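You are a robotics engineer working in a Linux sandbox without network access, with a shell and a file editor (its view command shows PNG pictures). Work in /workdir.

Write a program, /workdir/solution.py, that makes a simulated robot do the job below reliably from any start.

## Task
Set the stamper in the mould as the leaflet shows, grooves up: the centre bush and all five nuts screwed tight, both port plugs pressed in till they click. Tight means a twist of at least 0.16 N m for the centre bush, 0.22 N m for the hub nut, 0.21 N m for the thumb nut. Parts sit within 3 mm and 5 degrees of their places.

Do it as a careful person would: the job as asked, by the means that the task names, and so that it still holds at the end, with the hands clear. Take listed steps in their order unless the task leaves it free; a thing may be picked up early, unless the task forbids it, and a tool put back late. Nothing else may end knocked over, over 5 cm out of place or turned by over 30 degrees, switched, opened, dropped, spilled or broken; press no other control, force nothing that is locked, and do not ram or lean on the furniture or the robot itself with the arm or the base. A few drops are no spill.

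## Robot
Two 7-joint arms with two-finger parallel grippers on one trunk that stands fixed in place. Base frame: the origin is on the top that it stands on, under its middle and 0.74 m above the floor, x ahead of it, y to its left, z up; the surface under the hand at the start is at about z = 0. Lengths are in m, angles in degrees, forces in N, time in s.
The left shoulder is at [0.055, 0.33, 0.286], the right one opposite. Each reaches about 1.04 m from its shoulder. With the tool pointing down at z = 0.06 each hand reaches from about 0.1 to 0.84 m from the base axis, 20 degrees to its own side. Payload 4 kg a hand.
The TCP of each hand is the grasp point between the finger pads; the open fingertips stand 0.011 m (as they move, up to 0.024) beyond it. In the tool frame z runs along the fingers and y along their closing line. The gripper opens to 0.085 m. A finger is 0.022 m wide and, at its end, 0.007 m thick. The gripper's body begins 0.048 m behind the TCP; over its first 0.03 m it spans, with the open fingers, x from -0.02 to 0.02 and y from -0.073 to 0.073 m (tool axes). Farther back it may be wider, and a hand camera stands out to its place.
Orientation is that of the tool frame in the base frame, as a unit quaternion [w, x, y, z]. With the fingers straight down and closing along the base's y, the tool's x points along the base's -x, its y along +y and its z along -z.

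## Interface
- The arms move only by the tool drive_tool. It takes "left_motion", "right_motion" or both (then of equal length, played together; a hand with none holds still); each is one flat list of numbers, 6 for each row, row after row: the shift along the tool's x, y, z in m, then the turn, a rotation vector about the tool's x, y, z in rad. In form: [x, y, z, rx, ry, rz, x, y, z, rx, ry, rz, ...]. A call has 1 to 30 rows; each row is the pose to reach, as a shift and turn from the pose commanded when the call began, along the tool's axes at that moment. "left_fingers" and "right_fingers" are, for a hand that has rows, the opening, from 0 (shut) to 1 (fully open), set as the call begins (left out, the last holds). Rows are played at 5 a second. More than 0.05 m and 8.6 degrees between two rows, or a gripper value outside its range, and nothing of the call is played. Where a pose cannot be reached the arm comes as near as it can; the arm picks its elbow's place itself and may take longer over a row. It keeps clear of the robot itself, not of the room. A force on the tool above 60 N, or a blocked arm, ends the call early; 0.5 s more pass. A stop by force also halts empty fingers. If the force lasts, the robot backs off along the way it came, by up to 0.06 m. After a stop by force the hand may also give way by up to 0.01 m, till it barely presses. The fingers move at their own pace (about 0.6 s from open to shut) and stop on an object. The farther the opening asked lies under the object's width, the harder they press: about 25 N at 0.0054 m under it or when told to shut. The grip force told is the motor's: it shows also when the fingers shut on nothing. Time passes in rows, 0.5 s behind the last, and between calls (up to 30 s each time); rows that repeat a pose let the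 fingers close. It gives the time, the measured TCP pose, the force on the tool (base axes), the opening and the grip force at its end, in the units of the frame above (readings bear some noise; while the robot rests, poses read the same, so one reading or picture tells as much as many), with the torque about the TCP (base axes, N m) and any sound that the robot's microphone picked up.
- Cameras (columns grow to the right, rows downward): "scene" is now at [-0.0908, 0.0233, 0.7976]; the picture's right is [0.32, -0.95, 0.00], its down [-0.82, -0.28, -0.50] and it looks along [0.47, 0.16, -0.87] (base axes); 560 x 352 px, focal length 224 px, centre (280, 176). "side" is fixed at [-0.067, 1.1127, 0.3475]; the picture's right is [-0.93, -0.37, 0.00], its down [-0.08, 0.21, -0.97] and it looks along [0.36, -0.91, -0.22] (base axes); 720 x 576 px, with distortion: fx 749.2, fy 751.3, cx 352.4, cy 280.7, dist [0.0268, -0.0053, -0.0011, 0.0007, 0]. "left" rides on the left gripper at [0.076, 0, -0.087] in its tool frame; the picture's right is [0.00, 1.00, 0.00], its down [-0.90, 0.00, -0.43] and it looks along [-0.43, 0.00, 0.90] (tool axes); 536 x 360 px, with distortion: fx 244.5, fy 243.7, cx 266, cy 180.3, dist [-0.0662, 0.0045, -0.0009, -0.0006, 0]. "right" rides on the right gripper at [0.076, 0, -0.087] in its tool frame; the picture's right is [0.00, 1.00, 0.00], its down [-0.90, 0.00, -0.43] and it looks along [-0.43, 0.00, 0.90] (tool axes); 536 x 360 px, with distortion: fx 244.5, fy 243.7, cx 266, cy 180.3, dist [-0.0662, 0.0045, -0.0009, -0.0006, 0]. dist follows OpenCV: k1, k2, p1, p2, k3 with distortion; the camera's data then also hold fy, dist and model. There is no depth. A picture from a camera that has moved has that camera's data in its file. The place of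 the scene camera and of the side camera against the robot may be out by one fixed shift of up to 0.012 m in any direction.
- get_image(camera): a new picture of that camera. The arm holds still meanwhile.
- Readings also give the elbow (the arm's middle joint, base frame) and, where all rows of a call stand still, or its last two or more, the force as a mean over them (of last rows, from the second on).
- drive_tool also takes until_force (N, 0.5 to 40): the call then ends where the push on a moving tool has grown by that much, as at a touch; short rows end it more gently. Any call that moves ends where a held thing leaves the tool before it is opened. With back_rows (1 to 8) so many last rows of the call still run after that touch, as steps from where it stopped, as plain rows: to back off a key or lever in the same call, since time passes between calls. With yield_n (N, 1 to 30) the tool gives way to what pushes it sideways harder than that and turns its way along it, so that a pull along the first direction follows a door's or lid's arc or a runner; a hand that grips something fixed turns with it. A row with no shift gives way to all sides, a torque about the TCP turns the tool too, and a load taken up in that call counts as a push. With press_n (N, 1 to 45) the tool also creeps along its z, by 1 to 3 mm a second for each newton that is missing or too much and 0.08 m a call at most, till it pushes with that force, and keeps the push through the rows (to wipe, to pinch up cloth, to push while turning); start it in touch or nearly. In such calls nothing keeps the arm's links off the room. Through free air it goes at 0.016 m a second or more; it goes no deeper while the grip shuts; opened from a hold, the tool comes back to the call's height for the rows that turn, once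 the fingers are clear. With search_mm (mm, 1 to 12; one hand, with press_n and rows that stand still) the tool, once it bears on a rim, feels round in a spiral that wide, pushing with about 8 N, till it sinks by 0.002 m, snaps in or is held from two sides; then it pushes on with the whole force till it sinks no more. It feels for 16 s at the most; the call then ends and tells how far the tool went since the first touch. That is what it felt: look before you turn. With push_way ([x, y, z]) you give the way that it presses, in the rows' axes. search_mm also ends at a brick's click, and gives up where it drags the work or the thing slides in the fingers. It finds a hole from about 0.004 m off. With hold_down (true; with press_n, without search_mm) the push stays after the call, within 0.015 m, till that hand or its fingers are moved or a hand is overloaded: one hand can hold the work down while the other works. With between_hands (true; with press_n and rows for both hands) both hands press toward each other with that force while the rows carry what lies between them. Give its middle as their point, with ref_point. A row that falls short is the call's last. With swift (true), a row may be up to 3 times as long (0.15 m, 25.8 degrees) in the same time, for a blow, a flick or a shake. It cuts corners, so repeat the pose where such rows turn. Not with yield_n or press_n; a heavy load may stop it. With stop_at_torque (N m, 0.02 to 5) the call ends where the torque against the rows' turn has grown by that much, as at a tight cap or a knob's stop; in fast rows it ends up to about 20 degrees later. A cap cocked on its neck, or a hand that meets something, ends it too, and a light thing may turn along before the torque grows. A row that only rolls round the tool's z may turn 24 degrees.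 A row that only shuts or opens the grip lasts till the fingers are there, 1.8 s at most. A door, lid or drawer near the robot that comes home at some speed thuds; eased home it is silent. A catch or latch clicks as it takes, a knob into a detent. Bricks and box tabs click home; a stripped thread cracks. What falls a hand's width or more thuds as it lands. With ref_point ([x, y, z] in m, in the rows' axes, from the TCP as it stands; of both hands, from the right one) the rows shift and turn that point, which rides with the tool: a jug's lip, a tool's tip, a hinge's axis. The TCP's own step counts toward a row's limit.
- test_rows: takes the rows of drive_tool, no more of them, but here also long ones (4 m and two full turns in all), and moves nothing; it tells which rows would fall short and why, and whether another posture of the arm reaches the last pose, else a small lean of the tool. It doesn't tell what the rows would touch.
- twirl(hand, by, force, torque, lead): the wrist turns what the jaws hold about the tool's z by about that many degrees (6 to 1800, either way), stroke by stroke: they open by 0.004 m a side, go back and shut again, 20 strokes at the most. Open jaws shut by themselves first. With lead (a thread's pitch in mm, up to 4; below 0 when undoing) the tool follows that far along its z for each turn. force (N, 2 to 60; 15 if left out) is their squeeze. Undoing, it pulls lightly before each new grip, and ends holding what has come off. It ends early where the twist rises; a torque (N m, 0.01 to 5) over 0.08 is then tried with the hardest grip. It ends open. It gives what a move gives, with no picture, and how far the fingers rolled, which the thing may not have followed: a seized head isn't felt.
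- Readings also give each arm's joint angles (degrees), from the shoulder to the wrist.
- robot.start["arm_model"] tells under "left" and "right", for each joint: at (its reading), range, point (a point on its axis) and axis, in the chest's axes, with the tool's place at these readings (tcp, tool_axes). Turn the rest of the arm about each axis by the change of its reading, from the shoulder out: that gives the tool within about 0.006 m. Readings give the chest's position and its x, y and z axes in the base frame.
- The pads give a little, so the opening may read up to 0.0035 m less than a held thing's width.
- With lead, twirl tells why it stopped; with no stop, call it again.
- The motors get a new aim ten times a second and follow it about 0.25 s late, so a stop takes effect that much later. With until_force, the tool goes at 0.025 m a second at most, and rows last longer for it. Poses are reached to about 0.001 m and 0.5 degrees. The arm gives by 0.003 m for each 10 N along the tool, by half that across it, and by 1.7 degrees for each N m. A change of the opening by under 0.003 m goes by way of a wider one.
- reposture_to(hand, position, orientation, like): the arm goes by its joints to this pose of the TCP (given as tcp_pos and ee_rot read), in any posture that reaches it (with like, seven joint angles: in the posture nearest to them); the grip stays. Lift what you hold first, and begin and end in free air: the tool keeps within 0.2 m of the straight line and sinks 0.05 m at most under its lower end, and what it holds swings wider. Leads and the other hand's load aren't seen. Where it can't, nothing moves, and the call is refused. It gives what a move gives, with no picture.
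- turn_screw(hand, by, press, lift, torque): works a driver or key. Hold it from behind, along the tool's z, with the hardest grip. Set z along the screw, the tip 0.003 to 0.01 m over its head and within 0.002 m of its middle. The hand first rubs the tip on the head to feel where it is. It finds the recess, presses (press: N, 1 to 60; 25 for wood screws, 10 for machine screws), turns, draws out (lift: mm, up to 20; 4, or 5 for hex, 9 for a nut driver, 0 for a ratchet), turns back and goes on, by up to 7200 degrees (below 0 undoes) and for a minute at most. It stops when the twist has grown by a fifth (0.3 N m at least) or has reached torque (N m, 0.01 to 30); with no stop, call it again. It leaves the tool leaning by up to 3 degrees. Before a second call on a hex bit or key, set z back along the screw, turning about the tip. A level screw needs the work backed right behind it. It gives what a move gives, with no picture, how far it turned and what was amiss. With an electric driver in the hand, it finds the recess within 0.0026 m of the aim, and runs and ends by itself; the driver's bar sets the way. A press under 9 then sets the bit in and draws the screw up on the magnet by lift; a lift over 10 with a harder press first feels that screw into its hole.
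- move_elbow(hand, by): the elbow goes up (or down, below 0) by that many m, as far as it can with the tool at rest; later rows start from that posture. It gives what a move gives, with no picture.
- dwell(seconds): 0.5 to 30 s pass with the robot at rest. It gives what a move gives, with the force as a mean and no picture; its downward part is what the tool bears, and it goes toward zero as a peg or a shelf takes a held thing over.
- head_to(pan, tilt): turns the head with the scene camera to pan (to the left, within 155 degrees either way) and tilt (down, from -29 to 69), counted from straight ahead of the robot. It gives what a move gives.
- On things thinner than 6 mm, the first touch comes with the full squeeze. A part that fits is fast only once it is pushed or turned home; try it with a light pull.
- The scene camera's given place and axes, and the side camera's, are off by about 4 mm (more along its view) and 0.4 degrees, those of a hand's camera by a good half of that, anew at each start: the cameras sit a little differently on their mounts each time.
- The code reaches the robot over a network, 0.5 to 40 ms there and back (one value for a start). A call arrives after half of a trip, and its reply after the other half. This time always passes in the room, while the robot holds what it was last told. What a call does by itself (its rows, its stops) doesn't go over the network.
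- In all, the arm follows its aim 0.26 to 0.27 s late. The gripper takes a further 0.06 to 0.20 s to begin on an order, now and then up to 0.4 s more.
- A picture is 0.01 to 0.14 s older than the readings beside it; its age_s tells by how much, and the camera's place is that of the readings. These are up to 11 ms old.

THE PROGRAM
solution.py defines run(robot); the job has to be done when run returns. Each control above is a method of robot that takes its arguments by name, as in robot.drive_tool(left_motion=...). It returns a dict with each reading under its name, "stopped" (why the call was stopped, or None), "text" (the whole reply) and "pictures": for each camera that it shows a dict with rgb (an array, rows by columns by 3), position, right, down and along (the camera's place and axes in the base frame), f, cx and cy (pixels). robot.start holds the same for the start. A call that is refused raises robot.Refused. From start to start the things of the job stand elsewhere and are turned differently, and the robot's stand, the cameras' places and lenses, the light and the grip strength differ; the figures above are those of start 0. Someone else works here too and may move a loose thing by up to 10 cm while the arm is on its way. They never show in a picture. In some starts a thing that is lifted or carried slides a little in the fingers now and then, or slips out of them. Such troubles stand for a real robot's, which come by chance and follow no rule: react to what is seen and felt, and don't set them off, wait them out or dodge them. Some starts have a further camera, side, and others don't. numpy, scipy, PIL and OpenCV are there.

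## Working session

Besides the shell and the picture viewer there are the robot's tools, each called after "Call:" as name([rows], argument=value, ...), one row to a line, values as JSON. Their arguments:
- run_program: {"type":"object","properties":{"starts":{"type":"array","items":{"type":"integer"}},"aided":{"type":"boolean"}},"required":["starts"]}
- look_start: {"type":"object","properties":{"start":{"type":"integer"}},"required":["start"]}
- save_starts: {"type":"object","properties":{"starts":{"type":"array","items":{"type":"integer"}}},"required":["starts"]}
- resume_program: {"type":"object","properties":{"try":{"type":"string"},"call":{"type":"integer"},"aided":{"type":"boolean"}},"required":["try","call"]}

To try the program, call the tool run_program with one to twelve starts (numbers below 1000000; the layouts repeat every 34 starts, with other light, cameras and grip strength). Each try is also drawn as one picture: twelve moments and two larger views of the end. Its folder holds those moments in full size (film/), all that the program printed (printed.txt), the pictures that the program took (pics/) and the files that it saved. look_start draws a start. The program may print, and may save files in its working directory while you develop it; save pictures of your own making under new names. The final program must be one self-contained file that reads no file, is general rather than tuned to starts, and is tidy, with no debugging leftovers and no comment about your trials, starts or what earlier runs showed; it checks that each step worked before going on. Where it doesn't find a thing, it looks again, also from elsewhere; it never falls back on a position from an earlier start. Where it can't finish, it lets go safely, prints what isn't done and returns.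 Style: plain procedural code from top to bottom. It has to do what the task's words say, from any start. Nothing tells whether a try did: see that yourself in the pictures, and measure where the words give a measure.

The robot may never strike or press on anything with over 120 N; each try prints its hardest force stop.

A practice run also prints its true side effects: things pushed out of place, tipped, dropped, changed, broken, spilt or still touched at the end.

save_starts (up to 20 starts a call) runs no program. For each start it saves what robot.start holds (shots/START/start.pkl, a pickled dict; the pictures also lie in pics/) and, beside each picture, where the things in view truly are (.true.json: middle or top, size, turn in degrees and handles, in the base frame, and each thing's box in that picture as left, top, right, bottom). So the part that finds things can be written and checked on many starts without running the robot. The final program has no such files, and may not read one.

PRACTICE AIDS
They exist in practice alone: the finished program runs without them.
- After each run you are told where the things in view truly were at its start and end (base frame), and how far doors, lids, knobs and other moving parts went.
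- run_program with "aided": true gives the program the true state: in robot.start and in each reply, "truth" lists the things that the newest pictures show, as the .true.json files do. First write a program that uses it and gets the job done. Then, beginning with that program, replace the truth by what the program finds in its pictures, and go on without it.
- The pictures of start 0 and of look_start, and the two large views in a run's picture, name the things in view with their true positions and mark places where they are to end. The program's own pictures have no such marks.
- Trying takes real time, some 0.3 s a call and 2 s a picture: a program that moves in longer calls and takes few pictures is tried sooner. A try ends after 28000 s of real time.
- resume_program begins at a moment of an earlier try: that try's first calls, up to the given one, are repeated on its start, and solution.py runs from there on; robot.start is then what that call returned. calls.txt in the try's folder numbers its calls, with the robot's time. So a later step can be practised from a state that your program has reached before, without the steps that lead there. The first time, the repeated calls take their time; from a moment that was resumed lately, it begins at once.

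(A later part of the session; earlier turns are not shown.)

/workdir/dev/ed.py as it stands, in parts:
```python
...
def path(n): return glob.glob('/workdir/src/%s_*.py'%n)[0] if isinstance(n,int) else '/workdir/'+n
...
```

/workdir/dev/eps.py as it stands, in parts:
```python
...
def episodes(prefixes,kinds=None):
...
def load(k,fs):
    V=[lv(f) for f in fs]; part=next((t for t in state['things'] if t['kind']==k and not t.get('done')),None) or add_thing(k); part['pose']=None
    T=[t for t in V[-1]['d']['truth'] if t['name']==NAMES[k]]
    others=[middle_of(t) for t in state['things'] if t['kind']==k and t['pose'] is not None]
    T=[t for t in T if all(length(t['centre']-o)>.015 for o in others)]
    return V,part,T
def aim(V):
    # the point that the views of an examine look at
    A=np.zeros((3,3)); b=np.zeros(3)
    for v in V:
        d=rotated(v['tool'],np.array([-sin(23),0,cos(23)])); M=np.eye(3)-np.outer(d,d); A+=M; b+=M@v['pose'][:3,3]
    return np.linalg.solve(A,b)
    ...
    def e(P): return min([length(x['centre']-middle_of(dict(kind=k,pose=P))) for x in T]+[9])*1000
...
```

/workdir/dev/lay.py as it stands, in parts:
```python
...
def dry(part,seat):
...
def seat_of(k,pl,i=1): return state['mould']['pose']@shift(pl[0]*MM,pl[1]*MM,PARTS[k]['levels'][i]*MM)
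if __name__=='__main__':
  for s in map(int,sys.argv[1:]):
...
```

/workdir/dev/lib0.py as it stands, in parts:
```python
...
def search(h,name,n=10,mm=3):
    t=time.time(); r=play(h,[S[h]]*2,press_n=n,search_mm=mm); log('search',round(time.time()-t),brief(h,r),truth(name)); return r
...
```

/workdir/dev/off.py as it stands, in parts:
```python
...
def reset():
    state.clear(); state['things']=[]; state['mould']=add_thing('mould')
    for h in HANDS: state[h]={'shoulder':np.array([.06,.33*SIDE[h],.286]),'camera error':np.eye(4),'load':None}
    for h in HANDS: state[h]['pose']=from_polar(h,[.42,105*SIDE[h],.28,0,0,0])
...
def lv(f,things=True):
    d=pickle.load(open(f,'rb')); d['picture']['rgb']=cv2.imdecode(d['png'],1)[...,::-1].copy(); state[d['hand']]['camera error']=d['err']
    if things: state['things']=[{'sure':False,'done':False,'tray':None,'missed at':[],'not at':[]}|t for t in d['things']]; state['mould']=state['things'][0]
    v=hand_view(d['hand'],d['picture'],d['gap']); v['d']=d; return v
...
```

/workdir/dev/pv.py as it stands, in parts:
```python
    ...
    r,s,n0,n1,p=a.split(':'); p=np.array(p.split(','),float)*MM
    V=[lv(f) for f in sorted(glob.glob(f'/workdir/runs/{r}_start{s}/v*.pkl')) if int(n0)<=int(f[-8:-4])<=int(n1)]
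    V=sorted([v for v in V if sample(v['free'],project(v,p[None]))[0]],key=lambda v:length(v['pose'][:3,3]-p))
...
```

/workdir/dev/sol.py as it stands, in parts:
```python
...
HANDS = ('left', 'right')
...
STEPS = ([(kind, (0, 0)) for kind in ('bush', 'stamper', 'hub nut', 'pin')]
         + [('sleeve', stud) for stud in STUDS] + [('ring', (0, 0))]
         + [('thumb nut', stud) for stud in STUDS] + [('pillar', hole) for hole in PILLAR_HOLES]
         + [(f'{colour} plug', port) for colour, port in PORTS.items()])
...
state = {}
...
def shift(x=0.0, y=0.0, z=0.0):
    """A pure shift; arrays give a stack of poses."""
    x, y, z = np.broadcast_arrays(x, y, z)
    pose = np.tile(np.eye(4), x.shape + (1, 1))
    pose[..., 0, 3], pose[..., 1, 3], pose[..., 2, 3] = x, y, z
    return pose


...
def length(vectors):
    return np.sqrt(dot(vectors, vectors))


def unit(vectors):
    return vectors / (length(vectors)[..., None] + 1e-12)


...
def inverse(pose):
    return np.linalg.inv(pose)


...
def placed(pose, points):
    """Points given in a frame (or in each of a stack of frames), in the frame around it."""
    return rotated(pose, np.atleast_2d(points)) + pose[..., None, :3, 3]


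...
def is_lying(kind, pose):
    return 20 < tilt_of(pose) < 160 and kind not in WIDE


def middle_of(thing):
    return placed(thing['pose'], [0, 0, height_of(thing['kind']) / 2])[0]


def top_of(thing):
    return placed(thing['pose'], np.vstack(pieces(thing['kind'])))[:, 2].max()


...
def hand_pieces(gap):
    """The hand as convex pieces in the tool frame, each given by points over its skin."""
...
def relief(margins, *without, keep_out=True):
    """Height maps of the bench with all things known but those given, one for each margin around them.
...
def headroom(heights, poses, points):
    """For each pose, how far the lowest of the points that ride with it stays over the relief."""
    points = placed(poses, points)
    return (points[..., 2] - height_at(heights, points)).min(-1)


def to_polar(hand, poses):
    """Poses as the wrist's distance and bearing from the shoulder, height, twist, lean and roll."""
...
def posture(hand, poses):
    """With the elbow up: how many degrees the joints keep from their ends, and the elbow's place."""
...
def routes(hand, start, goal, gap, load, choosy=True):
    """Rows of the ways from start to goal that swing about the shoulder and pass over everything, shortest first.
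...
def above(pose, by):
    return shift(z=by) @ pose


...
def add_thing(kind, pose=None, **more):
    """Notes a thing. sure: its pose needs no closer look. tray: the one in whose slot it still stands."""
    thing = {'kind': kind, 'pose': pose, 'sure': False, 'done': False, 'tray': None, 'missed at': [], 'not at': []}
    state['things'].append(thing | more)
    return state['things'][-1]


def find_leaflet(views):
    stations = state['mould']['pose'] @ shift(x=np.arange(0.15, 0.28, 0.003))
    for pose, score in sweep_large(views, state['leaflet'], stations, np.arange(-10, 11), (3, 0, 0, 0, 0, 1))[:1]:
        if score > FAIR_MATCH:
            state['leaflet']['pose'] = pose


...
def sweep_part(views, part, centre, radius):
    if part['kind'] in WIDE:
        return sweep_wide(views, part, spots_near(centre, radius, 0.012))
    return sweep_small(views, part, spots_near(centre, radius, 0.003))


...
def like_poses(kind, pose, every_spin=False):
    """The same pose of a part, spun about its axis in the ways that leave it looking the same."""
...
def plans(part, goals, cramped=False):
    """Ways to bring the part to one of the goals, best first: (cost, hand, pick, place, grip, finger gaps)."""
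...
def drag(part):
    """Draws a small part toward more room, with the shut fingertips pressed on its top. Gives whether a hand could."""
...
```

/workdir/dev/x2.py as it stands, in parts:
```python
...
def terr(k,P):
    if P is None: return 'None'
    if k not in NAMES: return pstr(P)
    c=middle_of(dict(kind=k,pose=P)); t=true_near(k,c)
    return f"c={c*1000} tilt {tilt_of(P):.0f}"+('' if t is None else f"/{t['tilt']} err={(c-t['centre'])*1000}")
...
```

Call:
run_program(starts=[100,101,102,103,104,105])

```text
start 100: the program ran to its end; ended at 1739 s after 613 calls; force stops 0; side effects: none; picture: runs/025_start100/film.png
truly, at the start (base frame, m): guide pillar middle [0.228, 0.491, 0.053], turned 84.0 degrees; guide pillar middle [0.221, 0.431, 0.053], turned 84.0 degrees; nickel stamper middle [0.395, 0.343, 0.051], turned 91.0 degrees; centre pin middle [0.215, 0.371, 0.042], turned 84.0 degrees; clamp ring middle [0.376, -0.311, 0.031], turned -87.0 degrees; spacer sleeve middle [0.173, 0.446, 0.042], turned 84.0 degrees; spacer sleeve middle [0.167, 0.397, 0.042], turned 84.0 degrees; spacer sleeve middle [0.162, 0.347, 0.042], turned 84.0 degrees; spacer sleeve middle [0.157, 0.297, 0.042], turned 84.0 degrees; centre bush middle [0.209, 0.301, 0.053], turned 84.0 degrees; hub nut middle [0.211, -0.221, 0.033], turned 93.0 degrees; thumb nut middle [0.16, -0.183, 0.034], turned 88.0 degrees; thumb nut middle [0.158, -0.233, 0.034], turned 88.0 degrees; thumb nut middle [0.156, -0.283, 0.034], turned 88.0 degrees; thumb nut middle [0.155, -0.333, 0.034], turned 88.0 degrees; red port plug middle [0.172, -0.447, 0.017], turned 175.0 degrees
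truly, at the end (base frame, m): guide pillar middle [0.394, 0.166, 0.055], turned 89.0 degrees; guide pillar middle [0.394, -0.105, 0.055], turned 63.0 degrees; nickel stamper middle [0.309, 0.03, 0.065], turned 85.0 degrees; centre pin middle [0.309, 0.03, 0.066], turned 62.0 degrees; clamp ring middle [0.31, 0.031, 0.065], turned -90.0 degrees; spacer sleeve middle [0.227, 0.113, 0.044], turned 74.0 degrees; spacer sleeve middle [0.391, -0.051, 0.044], turned 73.0 degrees; spacer sleeve middle [0.228, -0.052, 0.044], turned 100.0 degrees; spacer sleeve middle [0.39, 0.112, 0.044], turned -82.0 degrees; centre bush middle [0.309, 0.03, 0.055], turned 63.0 degrees; hub nut middle [0.309, 0.03, 0.078], turned 59.0 degrees; thumb nut middle [0.391, 0.112, 0.079], turned 32.0 degrees; thumb nut middle [0.227, -0.052, 0.079], turned 77.0 degrees; thumb nut middle [0.391, -0.052, 0.079], turned 60.0 degrees; thumb nut middle [0.227, 0.112, 0.079], turned 134.0 degrees; red port plug middle [0.264, 0.165, 0.031], turned -56.0 degrees
The stamper is set.

start 101: the program ran to its end; ended at 1655 s after 542 calls; force stops 0; side effects: none; picture: runs/025_start101/film.png
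truly, at the start (base frame, m): guide pillar middle [0.212, 0.203, 0.053], turned 82.0 degrees; guide pillar middle [0.203, 0.143, 0.053], turned 82.0 degrees; nickel stamper middle [0.397, 0.187, 0.051], turned 117.0 degrees; centre pin middle [0.195, 0.084, 0.042], turned 82.0 degrees; clamp ring middle [0.442, -0.484, 0.031], turned -91.0 degrees; spacer sleeve middle [0.155, 0.16, 0.042], turned 82.0 degrees; spacer sleeve middle [0.148, 0.111, 0.042], turned 82.0 degrees; spacer sleeve middle [0.141, 0.061, 0.042], turned 82.0 degrees; spacer sleeve middle [0.135, 0.012, 0.042], turned 82.0 degrees; centre bush middle [0.187, 0.014, 0.053], turned 82.0 degrees; hub nut middle [0.255, -0.436, 0.033], turned -11.0 degrees; thumb nut middle [0.205, -0.406, 0.034], turned 90.0 degrees; thumb nut middle [0.205, -0.456, 0.034], turned 90.0 degrees; thumb nut middle [0.205, -0.506, 0.034], turned 90.0 degrees; thumb nut middle [0.204, -0.556, 0.034], turned 90.0 degrees; red port plug middle [0.359, -0.621, 0.017], turned 77.0 degrees
truly, at the end (base frame, m): guide pillar middle [0.444, -0.034, 0.055], turned 52.0 degrees; guide pillar middle [0.444, -0.305, 0.055], turned -29.0 degrees; nickel stamper middle [0.359, -0.17, 0.065], turned 77.0 degrees; centre pin middle [0.359, -0.17, 0.066], turned 86.0 degrees; clamp ring middle [0.36, -0.17, 0.065], turned 0.0 degrees; spacer sleeve middle [0.277, -0.088, 0.044], turned 72.0 degrees; spacer sleeve middle [0.441, -0.253, 0.044], turned 12.0 degrees; spacer sleeve middle [0.277, -0.252, 0.044], turned 83.0 degrees; spacer sleeve middle [0.442, -0.088, 0.044], turned 109.0 degrees; centre bush middle [0.359, -0.17, 0.055], turned 94.0 degrees; hub nut middle [0.359, -0.17, 0.078], turned -24.0 degrees; thumb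 nut middle [0.441, -0.088, 0.079], turned 84.0 degrees; thumb nut middle [0.277, -0.252, 0.079], turned 82.0 degrees; thumb nut middle [0.441, -0.252, 0.079], turned 122.0 degrees; thumb nut middle [0.277, -0.088, 0.079], turned 156.0 degrees; red port plug middle [0.314, -0.035, 0.031], turned -143.0 degrees
The stamper is set.

start 102: the program ran to its end; ended at 1702 s after 595 calls; force stops 0; side effects: none; picture: runs/025_start102/film.png
truly, at the start (base frame, m): guide pillar middle [0.234, 0.635, 0.053], turned 78.0 degrees; guide pillar middle [0.221, 0.577, 0.053], turned 78.0 degrees; nickel stamper middle [0.434, 0.537, 0.051], turned 85.0 degrees; centre pin middle [0.209, 0.518, 0.042], turned 78.0 degrees; clamp ring middle [0.446, -0.091, 0.031], turned -90.0 degrees; spacer sleeve middle [0.175, 0.597, 0.042], turned 78.0 degrees; spacer sleeve middle [0.164, 0.548, 0.042], turned 78.0 degrees; spacer sleeve middle [0.153, 0.499, 0.042], turned 78.0 degrees; spacer sleeve middle [0.142, 0.451, 0.042], turned 78.0 degrees; centre bush middle [0.189, 0.428, 0.053], turned 146.0 degrees; hub nut middle [0.296, -0.081, 0.033], turned -120.0 degrees; thumb nut middle [0.241, -0.005, 0.034], turned 91.0 degrees; thumb nut middle [0.241, -0.055, 0.034], turned 91.0 degrees; thumb nut middle [0.242, -0.105, 0.034], turned 91.0 degrees; thumb nut middle [0.242, -0.155, 0.034], turned 91.0 degrees; red port plug middle [0.326, -0.235, 0.028], turned 32.0 degrees
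truly, at the end (base frame, m): guide pillar middle [0.443, 0.366, 0.055], turned 47.0 degrees; guide pillar middle [0.444, 0.095, 0.055], turned -22.0 degrees; nickel stamper middle [0.359, 0.23, 0.065], turned 35.0 degrees; centre pin middle [0.359, 0.23, 0.066], turned 7.0 degrees; clamp ring middle [0.36, 0.23, 0.065], turned -90.0 degrees; spacer sleeve middle [0.277, 0.313, 0.044], turned 58.0 degrees; spacer sleeve middle [0.441, 0.148, 0.044], turned -15.0 degrees; spacer sleeve middle [0.276, 0.148, 0.044], turned 52.0 degrees; spacer sleeve middle [0.44, 0.313, 0.044], turned 99.0 degrees; centre bush middle [0.359, 0.23, 0.055], turned 96.0 degrees; hub nut middle [0.359, 0.23, 0.078], turned -126.0 degrees; thumb nut middle [0.441, 0.312, 0.079], turned 121.0 degrees; thumb nut middle [0.277, 0.148, 0.079], turned 90.0 degrees; thumb nut middle [0.441, 0.148, 0.079], turned 99.0 degrees; thumb nut middle [0.277, 0.312, 0.079], turned 125.0 degrees; red port plug middle [0.314, 0.365, 0.031], turned 37.0 degrees
The stamper is set.

start 103: the program ran to its end; ended at 1736 s after 598 calls; force stops 0; side effects: none; picture: runs/025_start103/film.png
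truly, at the start (base frame, m): guide pillar middle [0.258, 0.482, 0.053], turned 81.0 degrees; guide pillar middle [0.249, 0.423, 0.053], turned 81.0 degrees; nickel stamper middle [0.421, 0.343, 0.051], turned 87.0 degrees; centre pin middle [0.239, 0.364, 0.042], turned 81.0 degrees; clamp ring middle [0.433, -0.243, 0.031], turned -90.0 degrees; spacer sleeve middle [0.201, 0.441, 0.042], turned 81.0 degrees; spacer sleeve middle [0.193, 0.392, 0.042], turned 81.0 degrees; spacer sleeve middle [0.185, 0.342, 0.042], turned 81.0 degrees; spacer sleeve middle [0.177, 0.293, 0.042], turned 81.0 degrees; centre bush middle [0.236, 0.283, 0.053], turned -11.0 degrees; hub nut middle [0.233, -0.234, 0.033], turned 85.0 degrees; thumb nut middle [0.186, -0.18, 0.034], turned 85.0 degrees; thumb nut middle [0.182, -0.229, 0.034], turned 85.0 degrees; thumb nut middle [0.177, -0.279, 0.034], turned 85.0 degrees; thumb nut middle [0.173, -0.329, 0.034], turned 85.0 degrees; red port plug middle [0.414, -0.421, 0.017], turned -57.0 degrees
truly, at the end (base frame, m): guide pillar middle [0.444, 0.165, 0.055], turned 11.0 degrees; guide pillar middle [0.444, -0.105, 0.055], turned 12.0 degrees; nickel stamper middle [0.359, 0.031, 0.065], turned 77.0 degrees; centre pin middle [0.359, 0.03, 0.066], turned 41.0 degrees; clamp ring middle [0.36, 0.03, 0.065], turned -90.0 degrees; spacer sleeve middle [0.277, 0.112, 0.044], turned 7.0 degrees; spacer sleeve middle [0.441, -0.052, 0.044], turned -29.0 degrees; spacer sleeve middle [0.277, -0.052, 0.044], turned 99.0 degrees; spacer sleeve middle [0.441, 0.112, 0.044], turned 121.0 degrees; centre bush middle [0.359, 0.03, 0.055], turned -31.0 degrees; hub nut middle [0.359, 0.03, 0.078], turned 71.0 degrees; thumb nut middle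 [0.441, 0.112, 0.079], turned 100.0 degrees; thumb nut middle [0.277, -0.052, 0.079], turned 89.0 degrees; thumb nut middle [0.441, -0.052, 0.079], turned 76.0 degrees; thumb nut middle [0.277, 0.112, 0.079], turned 101.0 degrees; red port plug middle [0.314, 0.165, 0.031], turned 23.0 degrees
The stamper is set.

start 104: the program ran to its end; ended at 1734 s after 602 calls; force stops 0; side effects: none; picture: runs/025_start104/film.png
truly, at the start (base frame, m): guide pillar middle [0.202, 0.264, 0.053], turned 112.0 degrees; guide pillar middle [0.224, 0.208, 0.053], turned 112.0 degrees; nickel stamper middle [0.484, 0.18, 0.051], turned 86.0 degrees; centre pin middle [0.246, 0.152, 0.042], turned 112.0 degrees; clamp ring middle [0.476, -0.513, 0.031], turned -89.0 degrees; spacer sleeve middle [0.173, 0.199, 0.042], turned 112.0 degrees; spacer sleeve middle [0.192, 0.152, 0.042], turned 112.0 degrees; spacer sleeve middle [0.21, 0.106, 0.042], turned 112.0 degrees; spacer sleeve middle [0.229, 0.059, 0.042], turned 112.0 degrees; centre bush middle [0.273, 0.088, 0.053], turned 112.0 degrees; hub nut middle [0.292, -0.436, 0.033], turned 91.0 degrees; thumb nut middle [0.239, -0.387, 0.034], turned 91.0 degrees; thumb nut middle [0.24, -0.437, 0.034], turned 91.0 degrees; thumb nut middle [0.241, -0.487, 0.034], turned 91.0 degrees; thumb nut middle [0.242, -0.537, 0.034], turned 91.0 degrees; red port plug middle [0.414, -0.345, 0.017], turned -42.0 degrees
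truly, at the end (base frame, m): guide pillar middle [0.444, -0.035, 0.055], turned 77.0 degrees; guide pillar middle [0.445, -0.305, 0.055], turned 52.0 degrees; nickel stamper middle [0.359, -0.169, 0.065], turned 63.0 degrees; centre pin middle [0.359, -0.17, 0.066], turned 56.0 degrees; clamp ring middle [0.36, -0.17, 0.065], turned -90.0 degrees; spacer sleeve middle [0.277, -0.087, 0.044], turned 97.0 degrees; spacer sleeve middle [0.441, -0.252, 0.044], turned 11.0 degrees; spacer sleeve middle [0.277, -0.252, 0.044], turned 63.0 degrees; spacer sleeve middle [0.441, -0.088, 0.044], turned 81.0 degrees; centre bush middle [0.359, -0.17, 0.055], turned 83.0 degrees; hub nut middle [0.359, -0.17, 0.078], turned 107.0 degrees; thumb nut middle [0.441, -0.088, 0.079], turned 92.0 degrees; thumb nut middle [0.277, -0.252, 0.079], turned 83.0 degrees; thumb nut middle [0.441, -0.252, 0.079], turned 114.0 degrees; thumb nut middle [0.277, -0.088, 0.079], turned -176.0 degrees; red port plug middle [0.314, -0.035, 0.031], turned -32.0 degrees
The stamper is set.

start 105: the program ran to its end; ended at 1655 s after 555 calls; force stops 0; side effects: none; picture: runs/025_start105/film.png
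truly, at the start (base frame, m): guide pillar middle [0.302, 0.169, 0.053], turned 90.0 degrees; guide pillar middle [0.302, 0.109, 0.053], turned 90.0 degrees; nickel stamper middle [0.45, 0.049, 0.051], turned 91.0 degrees; centre pin middle [0.302, 0.049, 0.042], turned 90.0 degrees; clamp ring middle [0.424, -0.607, 0.031], turned -81.0 degrees; spacer sleeve middle [0.252, 0.119, 0.042], turned 90.0 degrees; spacer sleeve middle [0.252, 0.069, 0.042], turned 90.0 degrees; spacer sleeve middle [0.252, 0.019, 0.042], turned 90.0 degrees; spacer sleeve middle [0.251, -0.031, 0.042], turned 90.0 degrees; centre bush middle [0.303, -0.021, 0.053], turned 90.0 degrees; hub nut middle [0.212, -0.561, 0.033], turned 104.0 degrees; thumb nut middle [0.149, -0.525, 0.034], turned 104.0 degrees; thumb nut middle [0.162, -0.574, 0.034], turned 104.0 degrees; thumb nut middle [0.174, -0.622, 0.034], turned 104.0 degrees; thumb nut middle [0.186, -0.671, 0.034], turned 104.0 degrees; red port plug middle [0.121, -0.715, 0.011], turned -88.0 degrees
truly, at the end (base frame, m): guide pillar middle [0.444, -0.135, 0.055], turned 60.0 degrees; guide pillar middle [0.445, -0.405, 0.055], turned -10.0 degrees; nickel stamper middle [0.36, -0.27, 0.065], turned 61.0 degrees; centre pin middle [0.359, -0.27, 0.066], turned 34.0 degrees; clamp ring middle [0.36, -0.27, 0.065], turned -90.0 degrees; spacer sleeve middle [0.278, -0.188, 0.044], turned 40.0 degrees; spacer sleeve middle [0.442, -0.352, 0.044], turned -5.0 degrees; spacer sleeve middle [0.278, -0.352, 0.044], turned 51.0 degrees; spacer sleeve middle [0.442, -0.188, 0.044], turned 51.0 degrees; centre bush middle [0.359, -0.27, 0.055], turned 82.0 degrees; hub nut middle [0.359, -0.27, 0.078], turned 138.0 degrees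; thumb nut middle [0.441, -0.188, 0.079], turned 167.0 degrees; thumb nut middle [0.277, -0.352, 0.079], turned 144.0 degrees; thumb nut middle [0.441, -0.352, 0.079], turned 146.0 degrees; thumb nut middle [0.277, -0.188, 0.079], turned -177.0 degrees; red port plug middle [0.314, -0.135, 0.031], turned -88.0 degrees
The stamper is set.
```

```bash
cd /workdir; mkdir -p keep; cp solution.py keep/solution_025.py; cp -r src keep/src_025; ls runs/025_start105 | head; for r in runs/025_*; do echo $r $(grep -c -i "click\|snap" $r/calls.txt) $(wc -l < $r/calls.txt); done; head -5 runs/025_start105/calls.txt; df -h /workdir | tail -1
```

```text
calls.txt
film
film.png
pics
printed.txt
solution.py
runs/025_start100 0 613
runs/025_start101 0 542
runs/025_start102 0 595
runs/025_start103 0 598
runs/025_start104 0 602
runs/025_start105 0 555
1 0.0 s get_image
2 0.1 s get_image
3 0.1 s test_rows
4 3.0 s drive_tool
5 3.0 s test_rows
/dev/vda        252G  6.7G   75G   9% /
```

View /workdir/runs/025_start105/film.png

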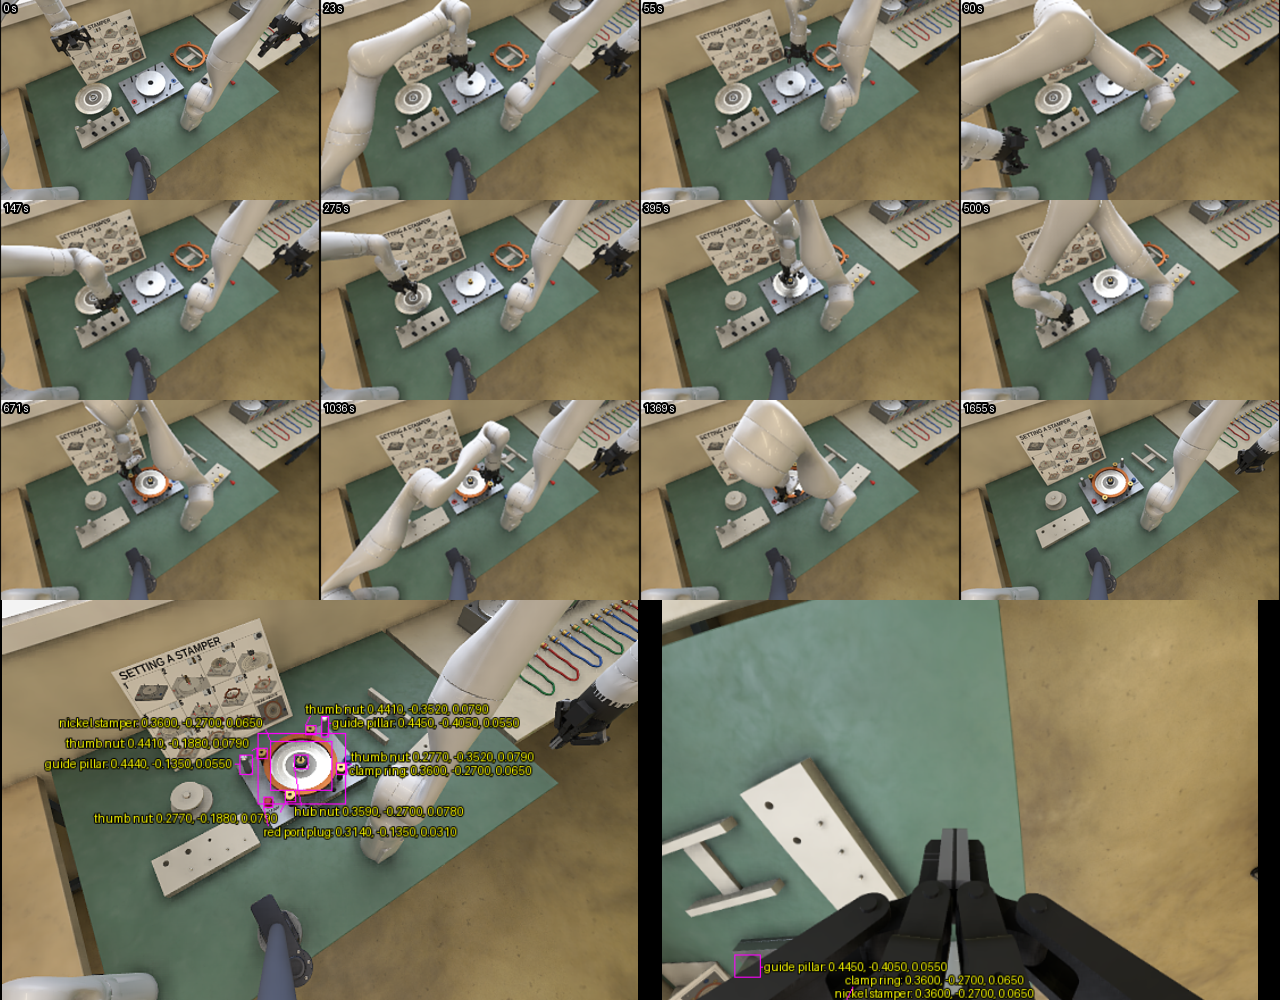

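```bash
cd /workdir/dev; cat > t16.py <<'E'
# dry plan/drag on logged cases: run:start:n:kind
from eps import *
from lay import dry,seat_of
import lay
sol.lower=lambda *a,**k:'t'; sol.rise=lambda *a,**k:None
def gl(hand,goal,*a,**k): state['stroke']=goal[:3,3]-state[hand]['pose'][:3,3]
sol.glide=gl
CASES='024:56:1125:blue_plug 024:35:959:pillar 024:56:299:pin 024:48:364:pin 024:66:478:sleeve 024:66:499:sleeve 024:59:247:bush 024:65:987:pillar'.split()
def case(c):
    f='/tmp/case_%s.pkl'%c
    if not os.path.exists(f):
        reset(); r,s,n,k=c.split(':'); k=k.replace('_',' ')
        E=[e for e in episodes([f'{r}_start{s}'],[k]) if e[2]=='examine']; name,k,w,fs,st=min(E,key=lambda e:abs(int(e[0].split(':')[2])-int(n)))
        S=[]
        for g in sorted(glob.glob(f'/workdir/runs/{r}_start{s}/v*.pkl')):
            d=pickle.load(open(g,'rb'))
            if d['tag']: break
            S.append(lv(g,False))
        V,part,T=load(k,fs)
        if not any(t['kind']=='leaflet' for t in state['things']):
            state['leaflet']=add_thing('leaflet',state['mould']['pose']@shift(x=.16)); find_leaflet(S[6:])
        part['pose'],sc=sweep_part(V,part,aim(V),.04)[0]
        print(name,'%.2f'%sc,terr(V[-1]['d']['truth'],k,part['pose']))
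        pickle.dump((state['things'],part),open(f,'wb'))
    reset(); state['things'],part=pickle.load(open(f,'rb')); state['mould']=state['things'][0]; part['missed at']=[]
    for h in HANDS: state[h]['parked']=True
    return part
if __name__=='__main__':
  for c in sys.argv[1:] or CASES:
    part=case(c); k=part['kind']; pl=[p for q,p in STEPS if q==k][sum(t['kind']==k and t['done'] for t in state['things'])%len([p for q,p in STEPS if q==k])]
    print(c,'rel',placed(inverse(state['mould']['pose']),middle_of(part))[0]*1000,'axis',part['pose'][:3,2],end=' ')
    for n in range(4):
        t=time.time(); P=part['pose']
        r=dry(part,seat_of(k,pl)); print(r,'%.0fs'%(time.time()-t),end=' '); part['pose']=P
        if 'NONE' not in r: break
        if not drag(part): print(' NODRAG',end=''); break
        s=state['stroke']; ac=unit(np.cross(part['pose'][:3,2],[0,0,1]))*is_lying(k,part['pose']); s=s-ac*(s@ac)/2; part['pose']=shift(*s)@part['pose']; print((s[:2]*1000).round(),end=' ')
    print(flush=True)
E
timeout 570 python3 t16.py 024:56:1125:blue_plug 024:35:959:pillar 024:56:299:pin 024:48:364:pin > /tmp/a.txt 2>&1 & timeout 570 python3 t16.py 024:66:478:sleeve 024:66:499:sleeve 024:59:247:bush 024:65:987:pillar > /tmp/b.txt 2>&1; wait; cat /tmp/a.txt /tmp/b.txt
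```

```text
024:56:1125 0.85 [ 294.07 -446.49   10.68] tilt 91
024:56:1125:blue_plug rel [ -65.23 -177.54   10.68] axis [ 0.39 -0.92 -0.01] NONE 22s [-10.  -3.] NONE 23s [10.  0.] NONE 22s [14.  0.] NONE 22s [14.  0.] 
024:35:959 0.89 [ 1.  -0.5 -0.6] tilt 90/90
024:35:959:pillar rel [ 159.87 -104.42   10.45] axis [ 0.16 -0.99 -0.01] r35 0s 
024:56:311 0.22 [-88.1 172.3   7.3] tilt 90/90
024:56:299:pin rel [123.53 223.8   11.33] axis [-0.67 -0.74  0.01] L31 28s 
024:48:364 0.71 [ 0.6 -0.2 -0.9] tilt 90/90
024:48:364:pin rel [  6.67 103.6   31.14] axis [ 0.94 -0.33  0.  ] NONE 47s [-43.  25.] r25/25>r40 2s 
024:66:478 0.78 [-1.3 -0.7 -0. ] tilt 80/90
024:66:478:sleeve rel [-81.04 -63.11  35.99] axis [0.8  0.58 0.17] NONE 1s [-35. -35.] l5 0s 
024:66:499 0.69 [ 0.  -0.8  0.5] tilt 90/90
024:66:499:sleeve rel [-79.69 -63.19  36.51] axis [0.84 0.54 0.01] NONE 1s  NODRAG
024:59:247 0.83 [ 0.7 -0.6  0.9] tilt 53/54
024:59:247:bush rel [-55.14 179.89  27.86] axis [ 0.2  -0.78  0.6 ] l33 0s 
024:65:987 0.63 [ 0.6 -0.5  0.1] tilt 45/46
024:65:987:pillar rel [ 63.22 116.61  57.07] axis [-0.54 -0.45  0.71] L32 10s 
```

```bash
cd /workdir/dev; cat drop.py; cat F; cat B; cat T; grep -n "64\|force" ../runs/024_start42/log.txt | grep -i "over\|60 N\|above" | head -5
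```

```text
from lay import *
rng=np.random.default_rng(int(sys.argv[1])); out=[]
for n in range(int(sys.argv[2])):
    s=rng.integers(34); P=layout(s); i=rng.choice([0,2,3,4,5,6,7,9,10,11,12,13,14,15,15,13])
    for k,pl in STEPS[:i]: P[k].pop()['pose']=seat_of(k,pl,2)
    k,pl=STEPS[i]; part=P[k].pop(); seat=seat_of(k,pl); H,=relief([0],part,keep_out=False); body=np.vstack(pieces(k)); body=np.vstack([body*[1,1,f]+[0,0,(1-f)*height_of(k)/2] for f in (1,.6,.2)]); a=part['pose'][:3,3]
    def ok(p,z): h=height_at(H,placed(p,body)); return h.max()<=z+1e-4 and (h>z-1e-4).mean()>.8
    while True:
        c=a+(seat[:3,3]-a)*rng.random()+rng.normal(0,.05,3); z=float(height_at(H,c)); R=resting_poses(k)
        w={'bush':(.2,.05),'hub nut':(.9,0),'sleeve':(.15,0),'thumb nut':(.4,.5),'red plug':(.02,.15)}.get(k,(0,0)); u=rng.random()
        p=shift(*c[:2],z)@turn('z',rng.random()*360)@R[0 if u<w[0] else 1 if u<sum(w) else 2]
        if z<.06 and not .04<z<.05 and c[0]>0 and c[0]<seat_of(k,(0,0))[0,3]+.15 and ok(p,z): break
    wall=0
    if rng.random()<.5:
        d=rotated(p,np.array([0,1.,0]))*rng.choice([-1,1])*.001
        for j in range(120):
            if not ok(shift(*d)@p,z) or not 0<p[0,3]<.5: wall=1; break
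            p=shift(*d)@p
    part['pose']=p; t=time.time(); m=middle_of(part)*1000; r=dry(part,seat)
    print(s,k,m.round(),'rel',(m-seat_of(k,(0,0))[:3,3]*1000).round()[:2],'tilt %.0f dir %.0f'%(tilt_of(p),angle_of(p[1,2],p[0,2])),'wall'*wall,r,round(time.time()-t),'s',flush=True)
#!/usr/bin/env python3
# dev/F run: steps that failed, or took more than n attempts
import sys,subprocess,glob,os
n=int((sys.argv+[99])[2]); drops=0
for r in sorted(glob.glob(f'/workdir/runs/{sys.argv[1]}*')):
    t=subprocess.run(['/workdir/dev/B',os.path.basename(r),'0','99999','999'],capture_output=True,text=True).stdout; drops+=t.count('DROP')+t.count('SLIP')
    for s in t.split('\n==')[1:]:
        if 'FAILED' in s or 'REFUSED' in s or s.count('\n')>n: print(r.split('start')[1],'\n'.join(l[:230] for l in s.split('\n')[:12]))
    if 'Traceback' in open(r+'/log.txt').read(): print(r,'TRACEBACK')
print(drops,'drops')
#!/usr/bin/env python3
# brief: dev/B run t0 t1 : one compact line per attempt
import sys,re,numpy as np
o=''; 
for l in open(f'/workdir/runs/{sys.argv[1]}/log.txt'):
    w=l.split()
    if not w or not w[0].isdigit() or not int(sys.argv[2])<=int(w[0])<=int(sys.argv[3]): continue
    def V(s): return np.array(s.split(),float)
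    def C():
        m=re.search(r'c=\[(.*?)\] tilt (\S+)(?: err=\[(.*?)\])?',l); 
        return '' if not m else ','.join('%.0f'%x for x in V(m[1]))+' t'+m[2]+(' e%.0f'%np.linalg.norm(V(m[3])) if m[3] else '')
    if '=====' in l: o+=f'\n=={" ".join(w[3:])}'
    elif ' DROP' in l: o+=' DROP'
    elif re.search(r' seek [a-z]',l): o+=f'\n{w[0]}:'; sc=''
    elif 'scan ->' in l: o+=' scan'
    elif 'sweep_part' in l: m=re.search(r'(#\d+).*? (-?\d\.\d\d)/',l); sc=m[1]+' '+m[2] if m else '-'
    elif 'examine -> True' in l: o+=f' [{sc} {C()}]'
    elif 'examine -> False' in l: o+=f' no({sc})'
    elif 'reach_for' in l: m=re.search(r'-> (\w).*?\[(.*?)\] cramped=(\w).*span=(\d+) to \[(.*?)\]',l); o+=f" {m[1].upper() if m[3]=='T' else m[1]}{V(m[2])[3]:.0f}>z{V(m[5])[2]:.0f}"
    elif re.search(r'(pick_up|measure_grip|glance) #',l): o+=f' {w[2][0]}{w[4][1:] if w[4][0]=="0" else w[4]}'+(lambda e:'' if not e or int(e[1])<3 else 'e'+e[1])(re.search(r' e(\d+)',C()))
    elif 'pick_up ->' in l: o+=' held' if 'True' in l else ' MISS'
    elif 'put ->' in l: o+=' put' if 'True' in l else ' noput'
    elif 'drag ->' in l: o+=' drag'+w[-1][0]
    elif 'uncover ->' in l: o+=' unc'+w[-1][0]
    elif 'press_home ->' in l: o+=' press'+w[4][0]
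    elif 'screw_tight ->' in l: o+=' screw'+w[4][0]
    elif 'left the tool' in l: o+=' SLIP'
    elif ' went' in l: o+=' sank' if 'SANK' in l else ' search'
    elif 'OOR' in l: o+=' OOR'
    elif 'FAILED' in l or 'REFUSED' in l: o+=' '+' '.join(w[2:])[:80]
print('\n'.join(o.strip().split('\n')[:int((sys.argv+[30])[4])]))
#!/bin/sh
# usage: dev/T run t0 t1 [file=log] [width]: log lines between sim times
if [ "${4:-log}" = log ]; then c=1; else c=2; fi
awk -v a=$2 -v b=$3 -v c=$c '$c>=a && $c<=b' /workdir/runs/$1/${4:-log}.txt | sed -E 's/row [0-9, ]+\(/(/; s/\(1 is at the shoulder\)//; s/  +/ /g; s/\[ /[/g; s/, /,/g' | awk '/test:|OOR/{if(++n>2)next} !/test:|OOR/{n=0} 1' | cut -c1-${5:-170} | head -${6:-45}
```

```bash
cd /workdir; grep -n " ! " runs/024_start42/log.txt | grep -v "TOUCH\|TORQUE\|SANK\|heard\|rolled\|pushed\|push" | cut -c1-260 | head; python3 - <<'E'
import re,glob
for f in sorted(glob.glob('/workdir/runs/02[34]*/rd.txt')):
    for l in open(f):
        m=re.search(r'F \[(.*?)\]',l); F=[float(x) for x in m[1].split(',')]
        if sum(x*x for x in F)**.5>33 or 'exceed' in l or 'above' in l or 'blocked' in l: print(f.split('/')[3],l[:210].strip())
E
```

```text
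79: 582  758    ! #235 stopped in row 13 (right hand): the force on the tool passed its limit at 64 N (the readings are from after the stop) =M
276:1274 1405    ! #704 stopped in row 6 (left hand): the held thing left the tool =M
300:1377 1536    ! #762 the right went: [0.0012, -0.0022, -0.0012]
318:1452 1609    ! #803 the right went: [-0.0013, -0.0009, -0.0024]
322:1486 1648    ! #813 the right went: [0.0, -0.0044, -0.0022]
326:1508 1672    ! #821 the right went: [-0.0023, -0.0029, -0.0037]
024_start38 774 1529.3 twirl r screw_tight<install<install p [277.3, -351.5, 101.5] F [-0.3, 0.3, 0.1] M [-0.02, -0.03, -0.01] gap 40.8 J [40, 84, 131, 145, -52, 106, -162] the arm was blocked (arm near the robot'
```

```bash
cd /workdir; dev/T 024_start42 540 600 log 200 30; grep -E "^(22[6-9]|23[0-8]) " runs/024_start42/rd.txt | cut -c1-200; dev/T 024_start38 1450 1600 rd 200 14
```

```text
 548 710 sweep_part -> pin #228 c=[360.8 142.8 2.6] tilt 87/90 err=[-1.2 0.8 -1.4] 0.77/87/0 0.73/88/79 0.66/88/3 0.57/86/9 0.24/88/78
 548 710 examine -> True c=[360.8 142.8 2.6] tilt 87/90 err=[-1.2 0.8 -1.4]
 548 710 seek -> True
 582 758 ! #235 stopped in (right hand): the force on the tool passed its limit at 64 N (the readings are from after the stop) =M
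 592 763 reach_for -> right [77.8 0.1 61.2 -36.9 -0. ] cramped=True span=7 to [309.1 -70.6 41. ]
 592 764 pick_up #239 0.81 c=[360.4 142.5 2.6] tilt 87/90 err=[-1.6 0.5 -1.4] 
 597 768 measure_grip #243 0.35 c=[360.6 142. 31.1] tilt 87/90 err=[-2.4 1. -0.9] d=[-0.1 0. -0.1] 0.3deg
 597 768 pick_up -> True p=[334.9 165. 54.5] F=[0. -1. -0.4] M=[0. 3. 4.] gap=7.3 g=21.8
227 548.2 drive_ l travel<go_to_best p [394.0, 128.1, 98.6] F [-0.7, 0.3, 0.4] M [-0.02, -0.03, -0.02] gap 85.0 J [37, 36, 5, 100, 0, 59, 13] 
229 571.9 repost r straighten<travel<reach_for p [-13.1, -740.8, 252.1] F [0.7, -0.2, 0.7] M [-0.01, 0.0, -0.02] gap 85.0 J [-98, 18, 3, 95, -1, 67, 1] 
232 577.4 drive_ l park<travel p [-13.6, 744.4, 248.3] F [0.2, 0.4, 0.2] M [-0.03, -0.02, 0.02] gap 85.0 J [-60, 25, 58, 97, -23, 71, 24] 
234 582.0 drive_ r travel<reach_for p [337.6, -361.7, 110.0] F [-0.3, 0.6, 0.3] M [-0.06, -0.01, 0.01] gap 13.0 J [56, 31, 36, 134, 30, 35, -134] 
235 584.9 drive_ r travel<reach_for p [392.7, 4.3, 93.1] F [1.1, -1.2, 3.4] M [0.06, -0.11, 0.0] gap 13.1 J [78, 54, 20, 82, 22, 71, -126] stopped in row 13 (right hand): the forc
238 592.2 drive_ r travel<reach_for p [333.8, 165.5, 57.4] F [-0.7, -0.1, -0.7] M [0.0, 0.06, -0.04] gap 13.1 J [66, 66, -27, 61, 54, 88, 38] 
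770 1479.2 twirl r screw_tight<install<install p [277.4,-351.6,100.4] F [0.0,0.6,-0.1] M [0.01,-0.02,0.0] gap 41.1 J [31,14,43,145,-22,26,-144] 
772 1480.5 drive_ r set_fingers<screw_tight p [277.3,-351.6,100.3] F [0.6,-0.3,-0.4] M [0.04,-0.02,0.01] gap 38.4 J [31,14,43,145,-22,26,-144] 
773 1481.2 drive_ r glide<screw_tight p [278.1,-353.3,101.5] F [-0.6,-0.6,0.0] M [-0.02,0.02,0.02] gap 38.4 J [29,14,43,144,-22,27,-143] 
774 1529.3 twirl r screw_tight<install<install p [277.3,-351.5,101.5] F [-0.3,0.3,0.1] M [-0.02,-0.03,-0.01] gap 40.8 J [40,84,131,145,-52,106,-162] the arm was blocked (arm near the robot'
776 1530.6 drive_ r set_fingers<screw_tight p [277.4,-351.5,101.6] F [-0.1,0.3,-1.0] M [0.02,0.02,0.0] gap 39.0 J [40,84,131,145,-52,106,-162] 
777 1531.3 drive_ r glide<screw_tight p [278.1,-352.8,101.5] F [0.5,-0.1,0.2] M [-0.01,-0.03,0.02] gap 39.0 J [40,84,131,145,-52,106,-162] 
778 1532.6 drive_ r glide<rise p [277.1,-352.7,141.6] F [0.3,0.5,0.1] M [0.0,0.01,-0.01] gap 39.0 J [44,76,133,141,-47,104,-166] 
779 1534.6 drive_ r unwind<screw_tight p [277.6,-352.2,141.5] F [0.0,0.3,-0.2] M [-0.01,-0.02,-0.02] gap 39.0 J [68,16,89,141,-24,41,-114] 
780 1535.5 drive_ r glide<rise p [277.2,-351.9,143.2] F [-1.0,0.2,0.4] M [-0.03,-0.03,-0.02] gap 39.0 J [69,16,91,141,-24,41,-115] 
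781 1540.4 repost r straighten<travel<go_to_best<look_at p [277.7,-352.8,143.4] F [-0.1,-0.8,-0.2] M [0.02,-0.01,-0.01] gap 39.0 J [-11,4,-5,139,1,37,-149] 
784 1544.2 drive_ r travel<go_to_best p [276.2,-351.7,159.6] F [0.6,-0.6,0.1] M [-0.01,-0.02,0.0] gap 85.1 J [-21,5,-12,134,-3,45,-33] 
787 1548.2 drive_ r travel<go_to_best p [277.8,-353.6,161.4] F [0.2,0.9,-0.3] M [0.01,0.0,0.0] gap 85.1 J [-20,3,-22,136,9,43,67] 
790 1554.8 drive_ r travel<go_to_best p [278.0,-350.6,161.2] F [-0.7,-0.2,-0.7] M [-0.01,0.04,-0.01] gap 85.1 J [-20,-1,-10,140,-6,38,-135] 
793 1560.9 drive_ r travel<go_to_best p [278.4,-352.7,136.9] F [0.4,0.2,0.3] M [0.01,0.0,-0.03] gap 38.5 J [-29,7,-25,139,5,35,0] 
```

```bash
cd /workdir/dev; cat > t17.py <<'E'
from t16 import *
part=case('024:42:228:pin'); goals=like_poses('pin',seat_of('pin',(0,0)))
print([(t['kind'],(t['pose'][:3,3]*1000).round()) for t in state['things'] if t['pose'] is not None and t['kind'] in('mould','stamper','pillar','sleeve tray')])
for c,hand,pick,place,grip,gaps in list(plans(part,goals,True))[:3]:
    hover=above(pick,top_of(part)+.05-pick[2,3]); print(hand,to_polar(hand,hover))
    for rows in routes(hand,state[hand]['pose'],hover,.085,None)[:2]:
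        H,=relief([0]); P=np.vstack(hand_pieces(.013)); i=np.argmin(length(rows[:,:2,3]-[.3927,.0043]))
        print(len(rows),i); 
        for r in rows[i-3:i+3]: print('  ',r[:3,3]*1000,to_polar(hand,r)[[0,1,3,4,5]],headroom(H,r,P)*1000,posture(hand,r[None])[0])
E
python3 t17.py
```

```text
024:42:228 0.78 [-0.6  1.1 -2.2] tilt 90/90
[('mould', array([309., -71.,   0.])), ('sleeve tray', array([223., 306.,   0.])), ('pillar', array([251., 406.,   8.])), ('pillar', array([249., 346.,   8.])), ('stamper', array([309., -71.,  58.]))]
```

```bash
cd /workdir/dev; cat > t17.py <<'E'
from t16 import *
part=case('024:42:228:pin'); goals=like_poses('pin',seat_of('pin',(0,0)))
d=pickle.load(open('../runs/024_start42/v0239.pkl','rb')); part['pose']=[t for t in d['things'] if t['kind']=='pin'][0]['pose']
for c,hand,pick,place,grip,gaps in list(plans(part,goals,True))[:3]:
    hover=above(pick,top_of(part)+.05-pick[2,3]); print(hand,to_polar(hand,hover))
    for rows in routes(hand,state[hand]['pose'],hover,.085,None)[:2]:
        H,=relief([0]); P=np.vstack(hand_pieces(.013)); i=np.argmin(length(rows[:,:2,3]-[.3927,.0043]))
        print(len(rows),i); 
        for r in rows[i-3:i+3]: print('  ',r[:3,3]*1000,to_polar(hand,r)[[0,1,3,4,5]],'%.0f'%(headroom(H,r,P)*1000),posture(hand,r[None])[0])
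E
python3 t17.py; ls ../runs/024_start42/film; sed -n '230,237p' ../runs/024_start42/calls.txt
```

```text
right [   0.63   77.73    0.06 -118.78   36.93    0.  ]
31 24
   [ 401.37 -137.86   89.47] [   0.45   53.95 -118.8    36.93   -0.  ] -19 [13.29]
   [402.65 -94.25  89.47] [   0.47   57.59 -118.82   36.93   -0.  ] 4 [15.64]
   [400.27 -50.69  89.47] [   0.5    61.1  -118.82   36.93   -0.  ] 4 [17.9]
   [394.38  -7.47  89.47] [   0.52   64.5  -118.81   36.93   -0.  ] 4 [20.12]
   [385.1   35.16  89.47] [   0.55   67.79 -118.81   36.93   -0.  ] -5 [22.3]
   [373.18  75.15  78.49] [   0.58   70.85 -118.81   36.93   -0.  ] 24 [23.68]
35 28
   [ 440.94 -109.43  112.47] [   0.5    51.8  -118.8    36.93   -0.  ] 60 [19.83]
   [434.89 -67.4  108.87] [   0.52   55.87 -118.79   36.93   -0.  ] 50 [21.02]
   [425.47 -25.8  108.06] [   0.54   59.82 -118.79   36.93   -0.  ] 49 [22.48]
   [412.71  14.97 108.06] [   0.56   63.65 -118.8    36.93   -0.  ] 26 [24.]
   [399.13  49.94  94.29] [   0.57   66.91 -118.8    36.93   -0.  ] 40 [24.45]
   [384.04  82.65  75.7 ] [   0.59   69.95 -118.8    36.93   -0.  ] 22 [24.68]
right [  0.63  77.73   0.06  61.22 -36.93  -0.  ]
36 29
   [497.33 -73.41 119.08] [  0.59  43.94  49.9  -30.1   -0.  ] 92 [33.45]
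   [482.32 -35.7  108.28] [  0.6   48.96  51.57 -31.11  -0.01] 82 [33.97]
   [463.71   2.82 108.28] [  0.6   54.13  53.31 -32.16  -0.  ] 82 [33.29]
   [442.26  39.84 108.28] [  0.61  59.18  55.   -33.18  -0.  ] 60 [32.66]
   [421.14  70.76  97.23] [  0.62  63.51  56.44 -34.05  -0.  ] 43 [33.27]
   [401.72  95.88  74.47] [  0.62  67.11  57.65 -34.78  -0.01] 20 [32.89]
42 35
   [ 401.35 -138.35   95.32] [  0.45  53.91  61.2  -36.93  -0.  ] -13 [38.42]
   [402.67 -95.17  89.47] [  0.47  57.51  61.18 -36.93  -0.  ] 4 [42.49]
   [400.35 -51.47  89.47] [  0.5   61.04  61.18 -36.93  -0.  ] 4 [38.96]
   [394.48  -8.1   89.47] [  0.52  64.45  61.19 -36.93  -0.  ] 4 [35.55]
   [385.22  34.67  89.47] [  0.55  67.75  61.19 -36.93  -0.  ] -10 [32.25]
   [373.28  74.82  78.62] [  0.57  70.82  61.19 -36.93  -0.  ] 25 [29.18]
right [   0.63   77.73    0.06 -118.78   36.93    0.  ]
31 24
   [ 401.37 -137.86   89.47] [   0.45   53.95 -118.8    36.93   -0.  ] -19 [13.29]
   [402.65 -94.25  89.47] [   0.47   57.59 -118.82   36.93   -0.  ] 4 [15.64]
   [400.27 -50.69  89.47] [   0.5    61.1  -118.82   36.93   -0.  ] 4 [17.9]
   [394.38  -7.47  89.47] [   0.52   64.5  -118.81   36.93   -0.  ] 4 [20.12]
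   [385.1   35.16  89.47] [   0.55   67.79 -118.81   36.93   -0.  ] -5 [22.3]
   [373.18  75.15  78.49] [   0.58   70.85 -118.81   36.93   -0.  ] 24 [23.68]
35 28
   [ 440.94 -109.43  112.47] [   0.5    51.8  -118.8    36.93   -0.  ] 60 [19.83]
   [434.89 -67.4  108.87] [   0.52   55.87 -118.79   36.93   -0.  ] 50 [21.02]
   [425.47 -25.8  108.06] [   0.54   59.82 -118.79   36.93   -0.  ] 49 [22.48]
   [412.71  14.97 108.06] [   0.56   63.65 -118.8    36.93   -0.  ] 26 [24.]
   [399.13  49.94  94.29] [   0.57   66.91 -118.8    36.93   -0.  ] 40 [24.45]
   [384.04  82.65  75.7 ] [   0.59   69.95 -118.8    36.93   -0.  ] 22 [24.68]
00_0s.png
01_41s.png
02_81s.png
03_124s.png
04_289s.png
05_486s.png
06_706s.png
07_967s.png
08_1333s.png
09_1562s.png
10_1833s.png
11_2067s.png
230 571.9 s get_image
231 572.0 s test_rows
232 577.4 s drive_tool
233 577.4 s test_rows
234 582.0 s drive_tool
235 584.9 s drive_tool
236 585.0 s get_image
237 585.1 s test_rows
```

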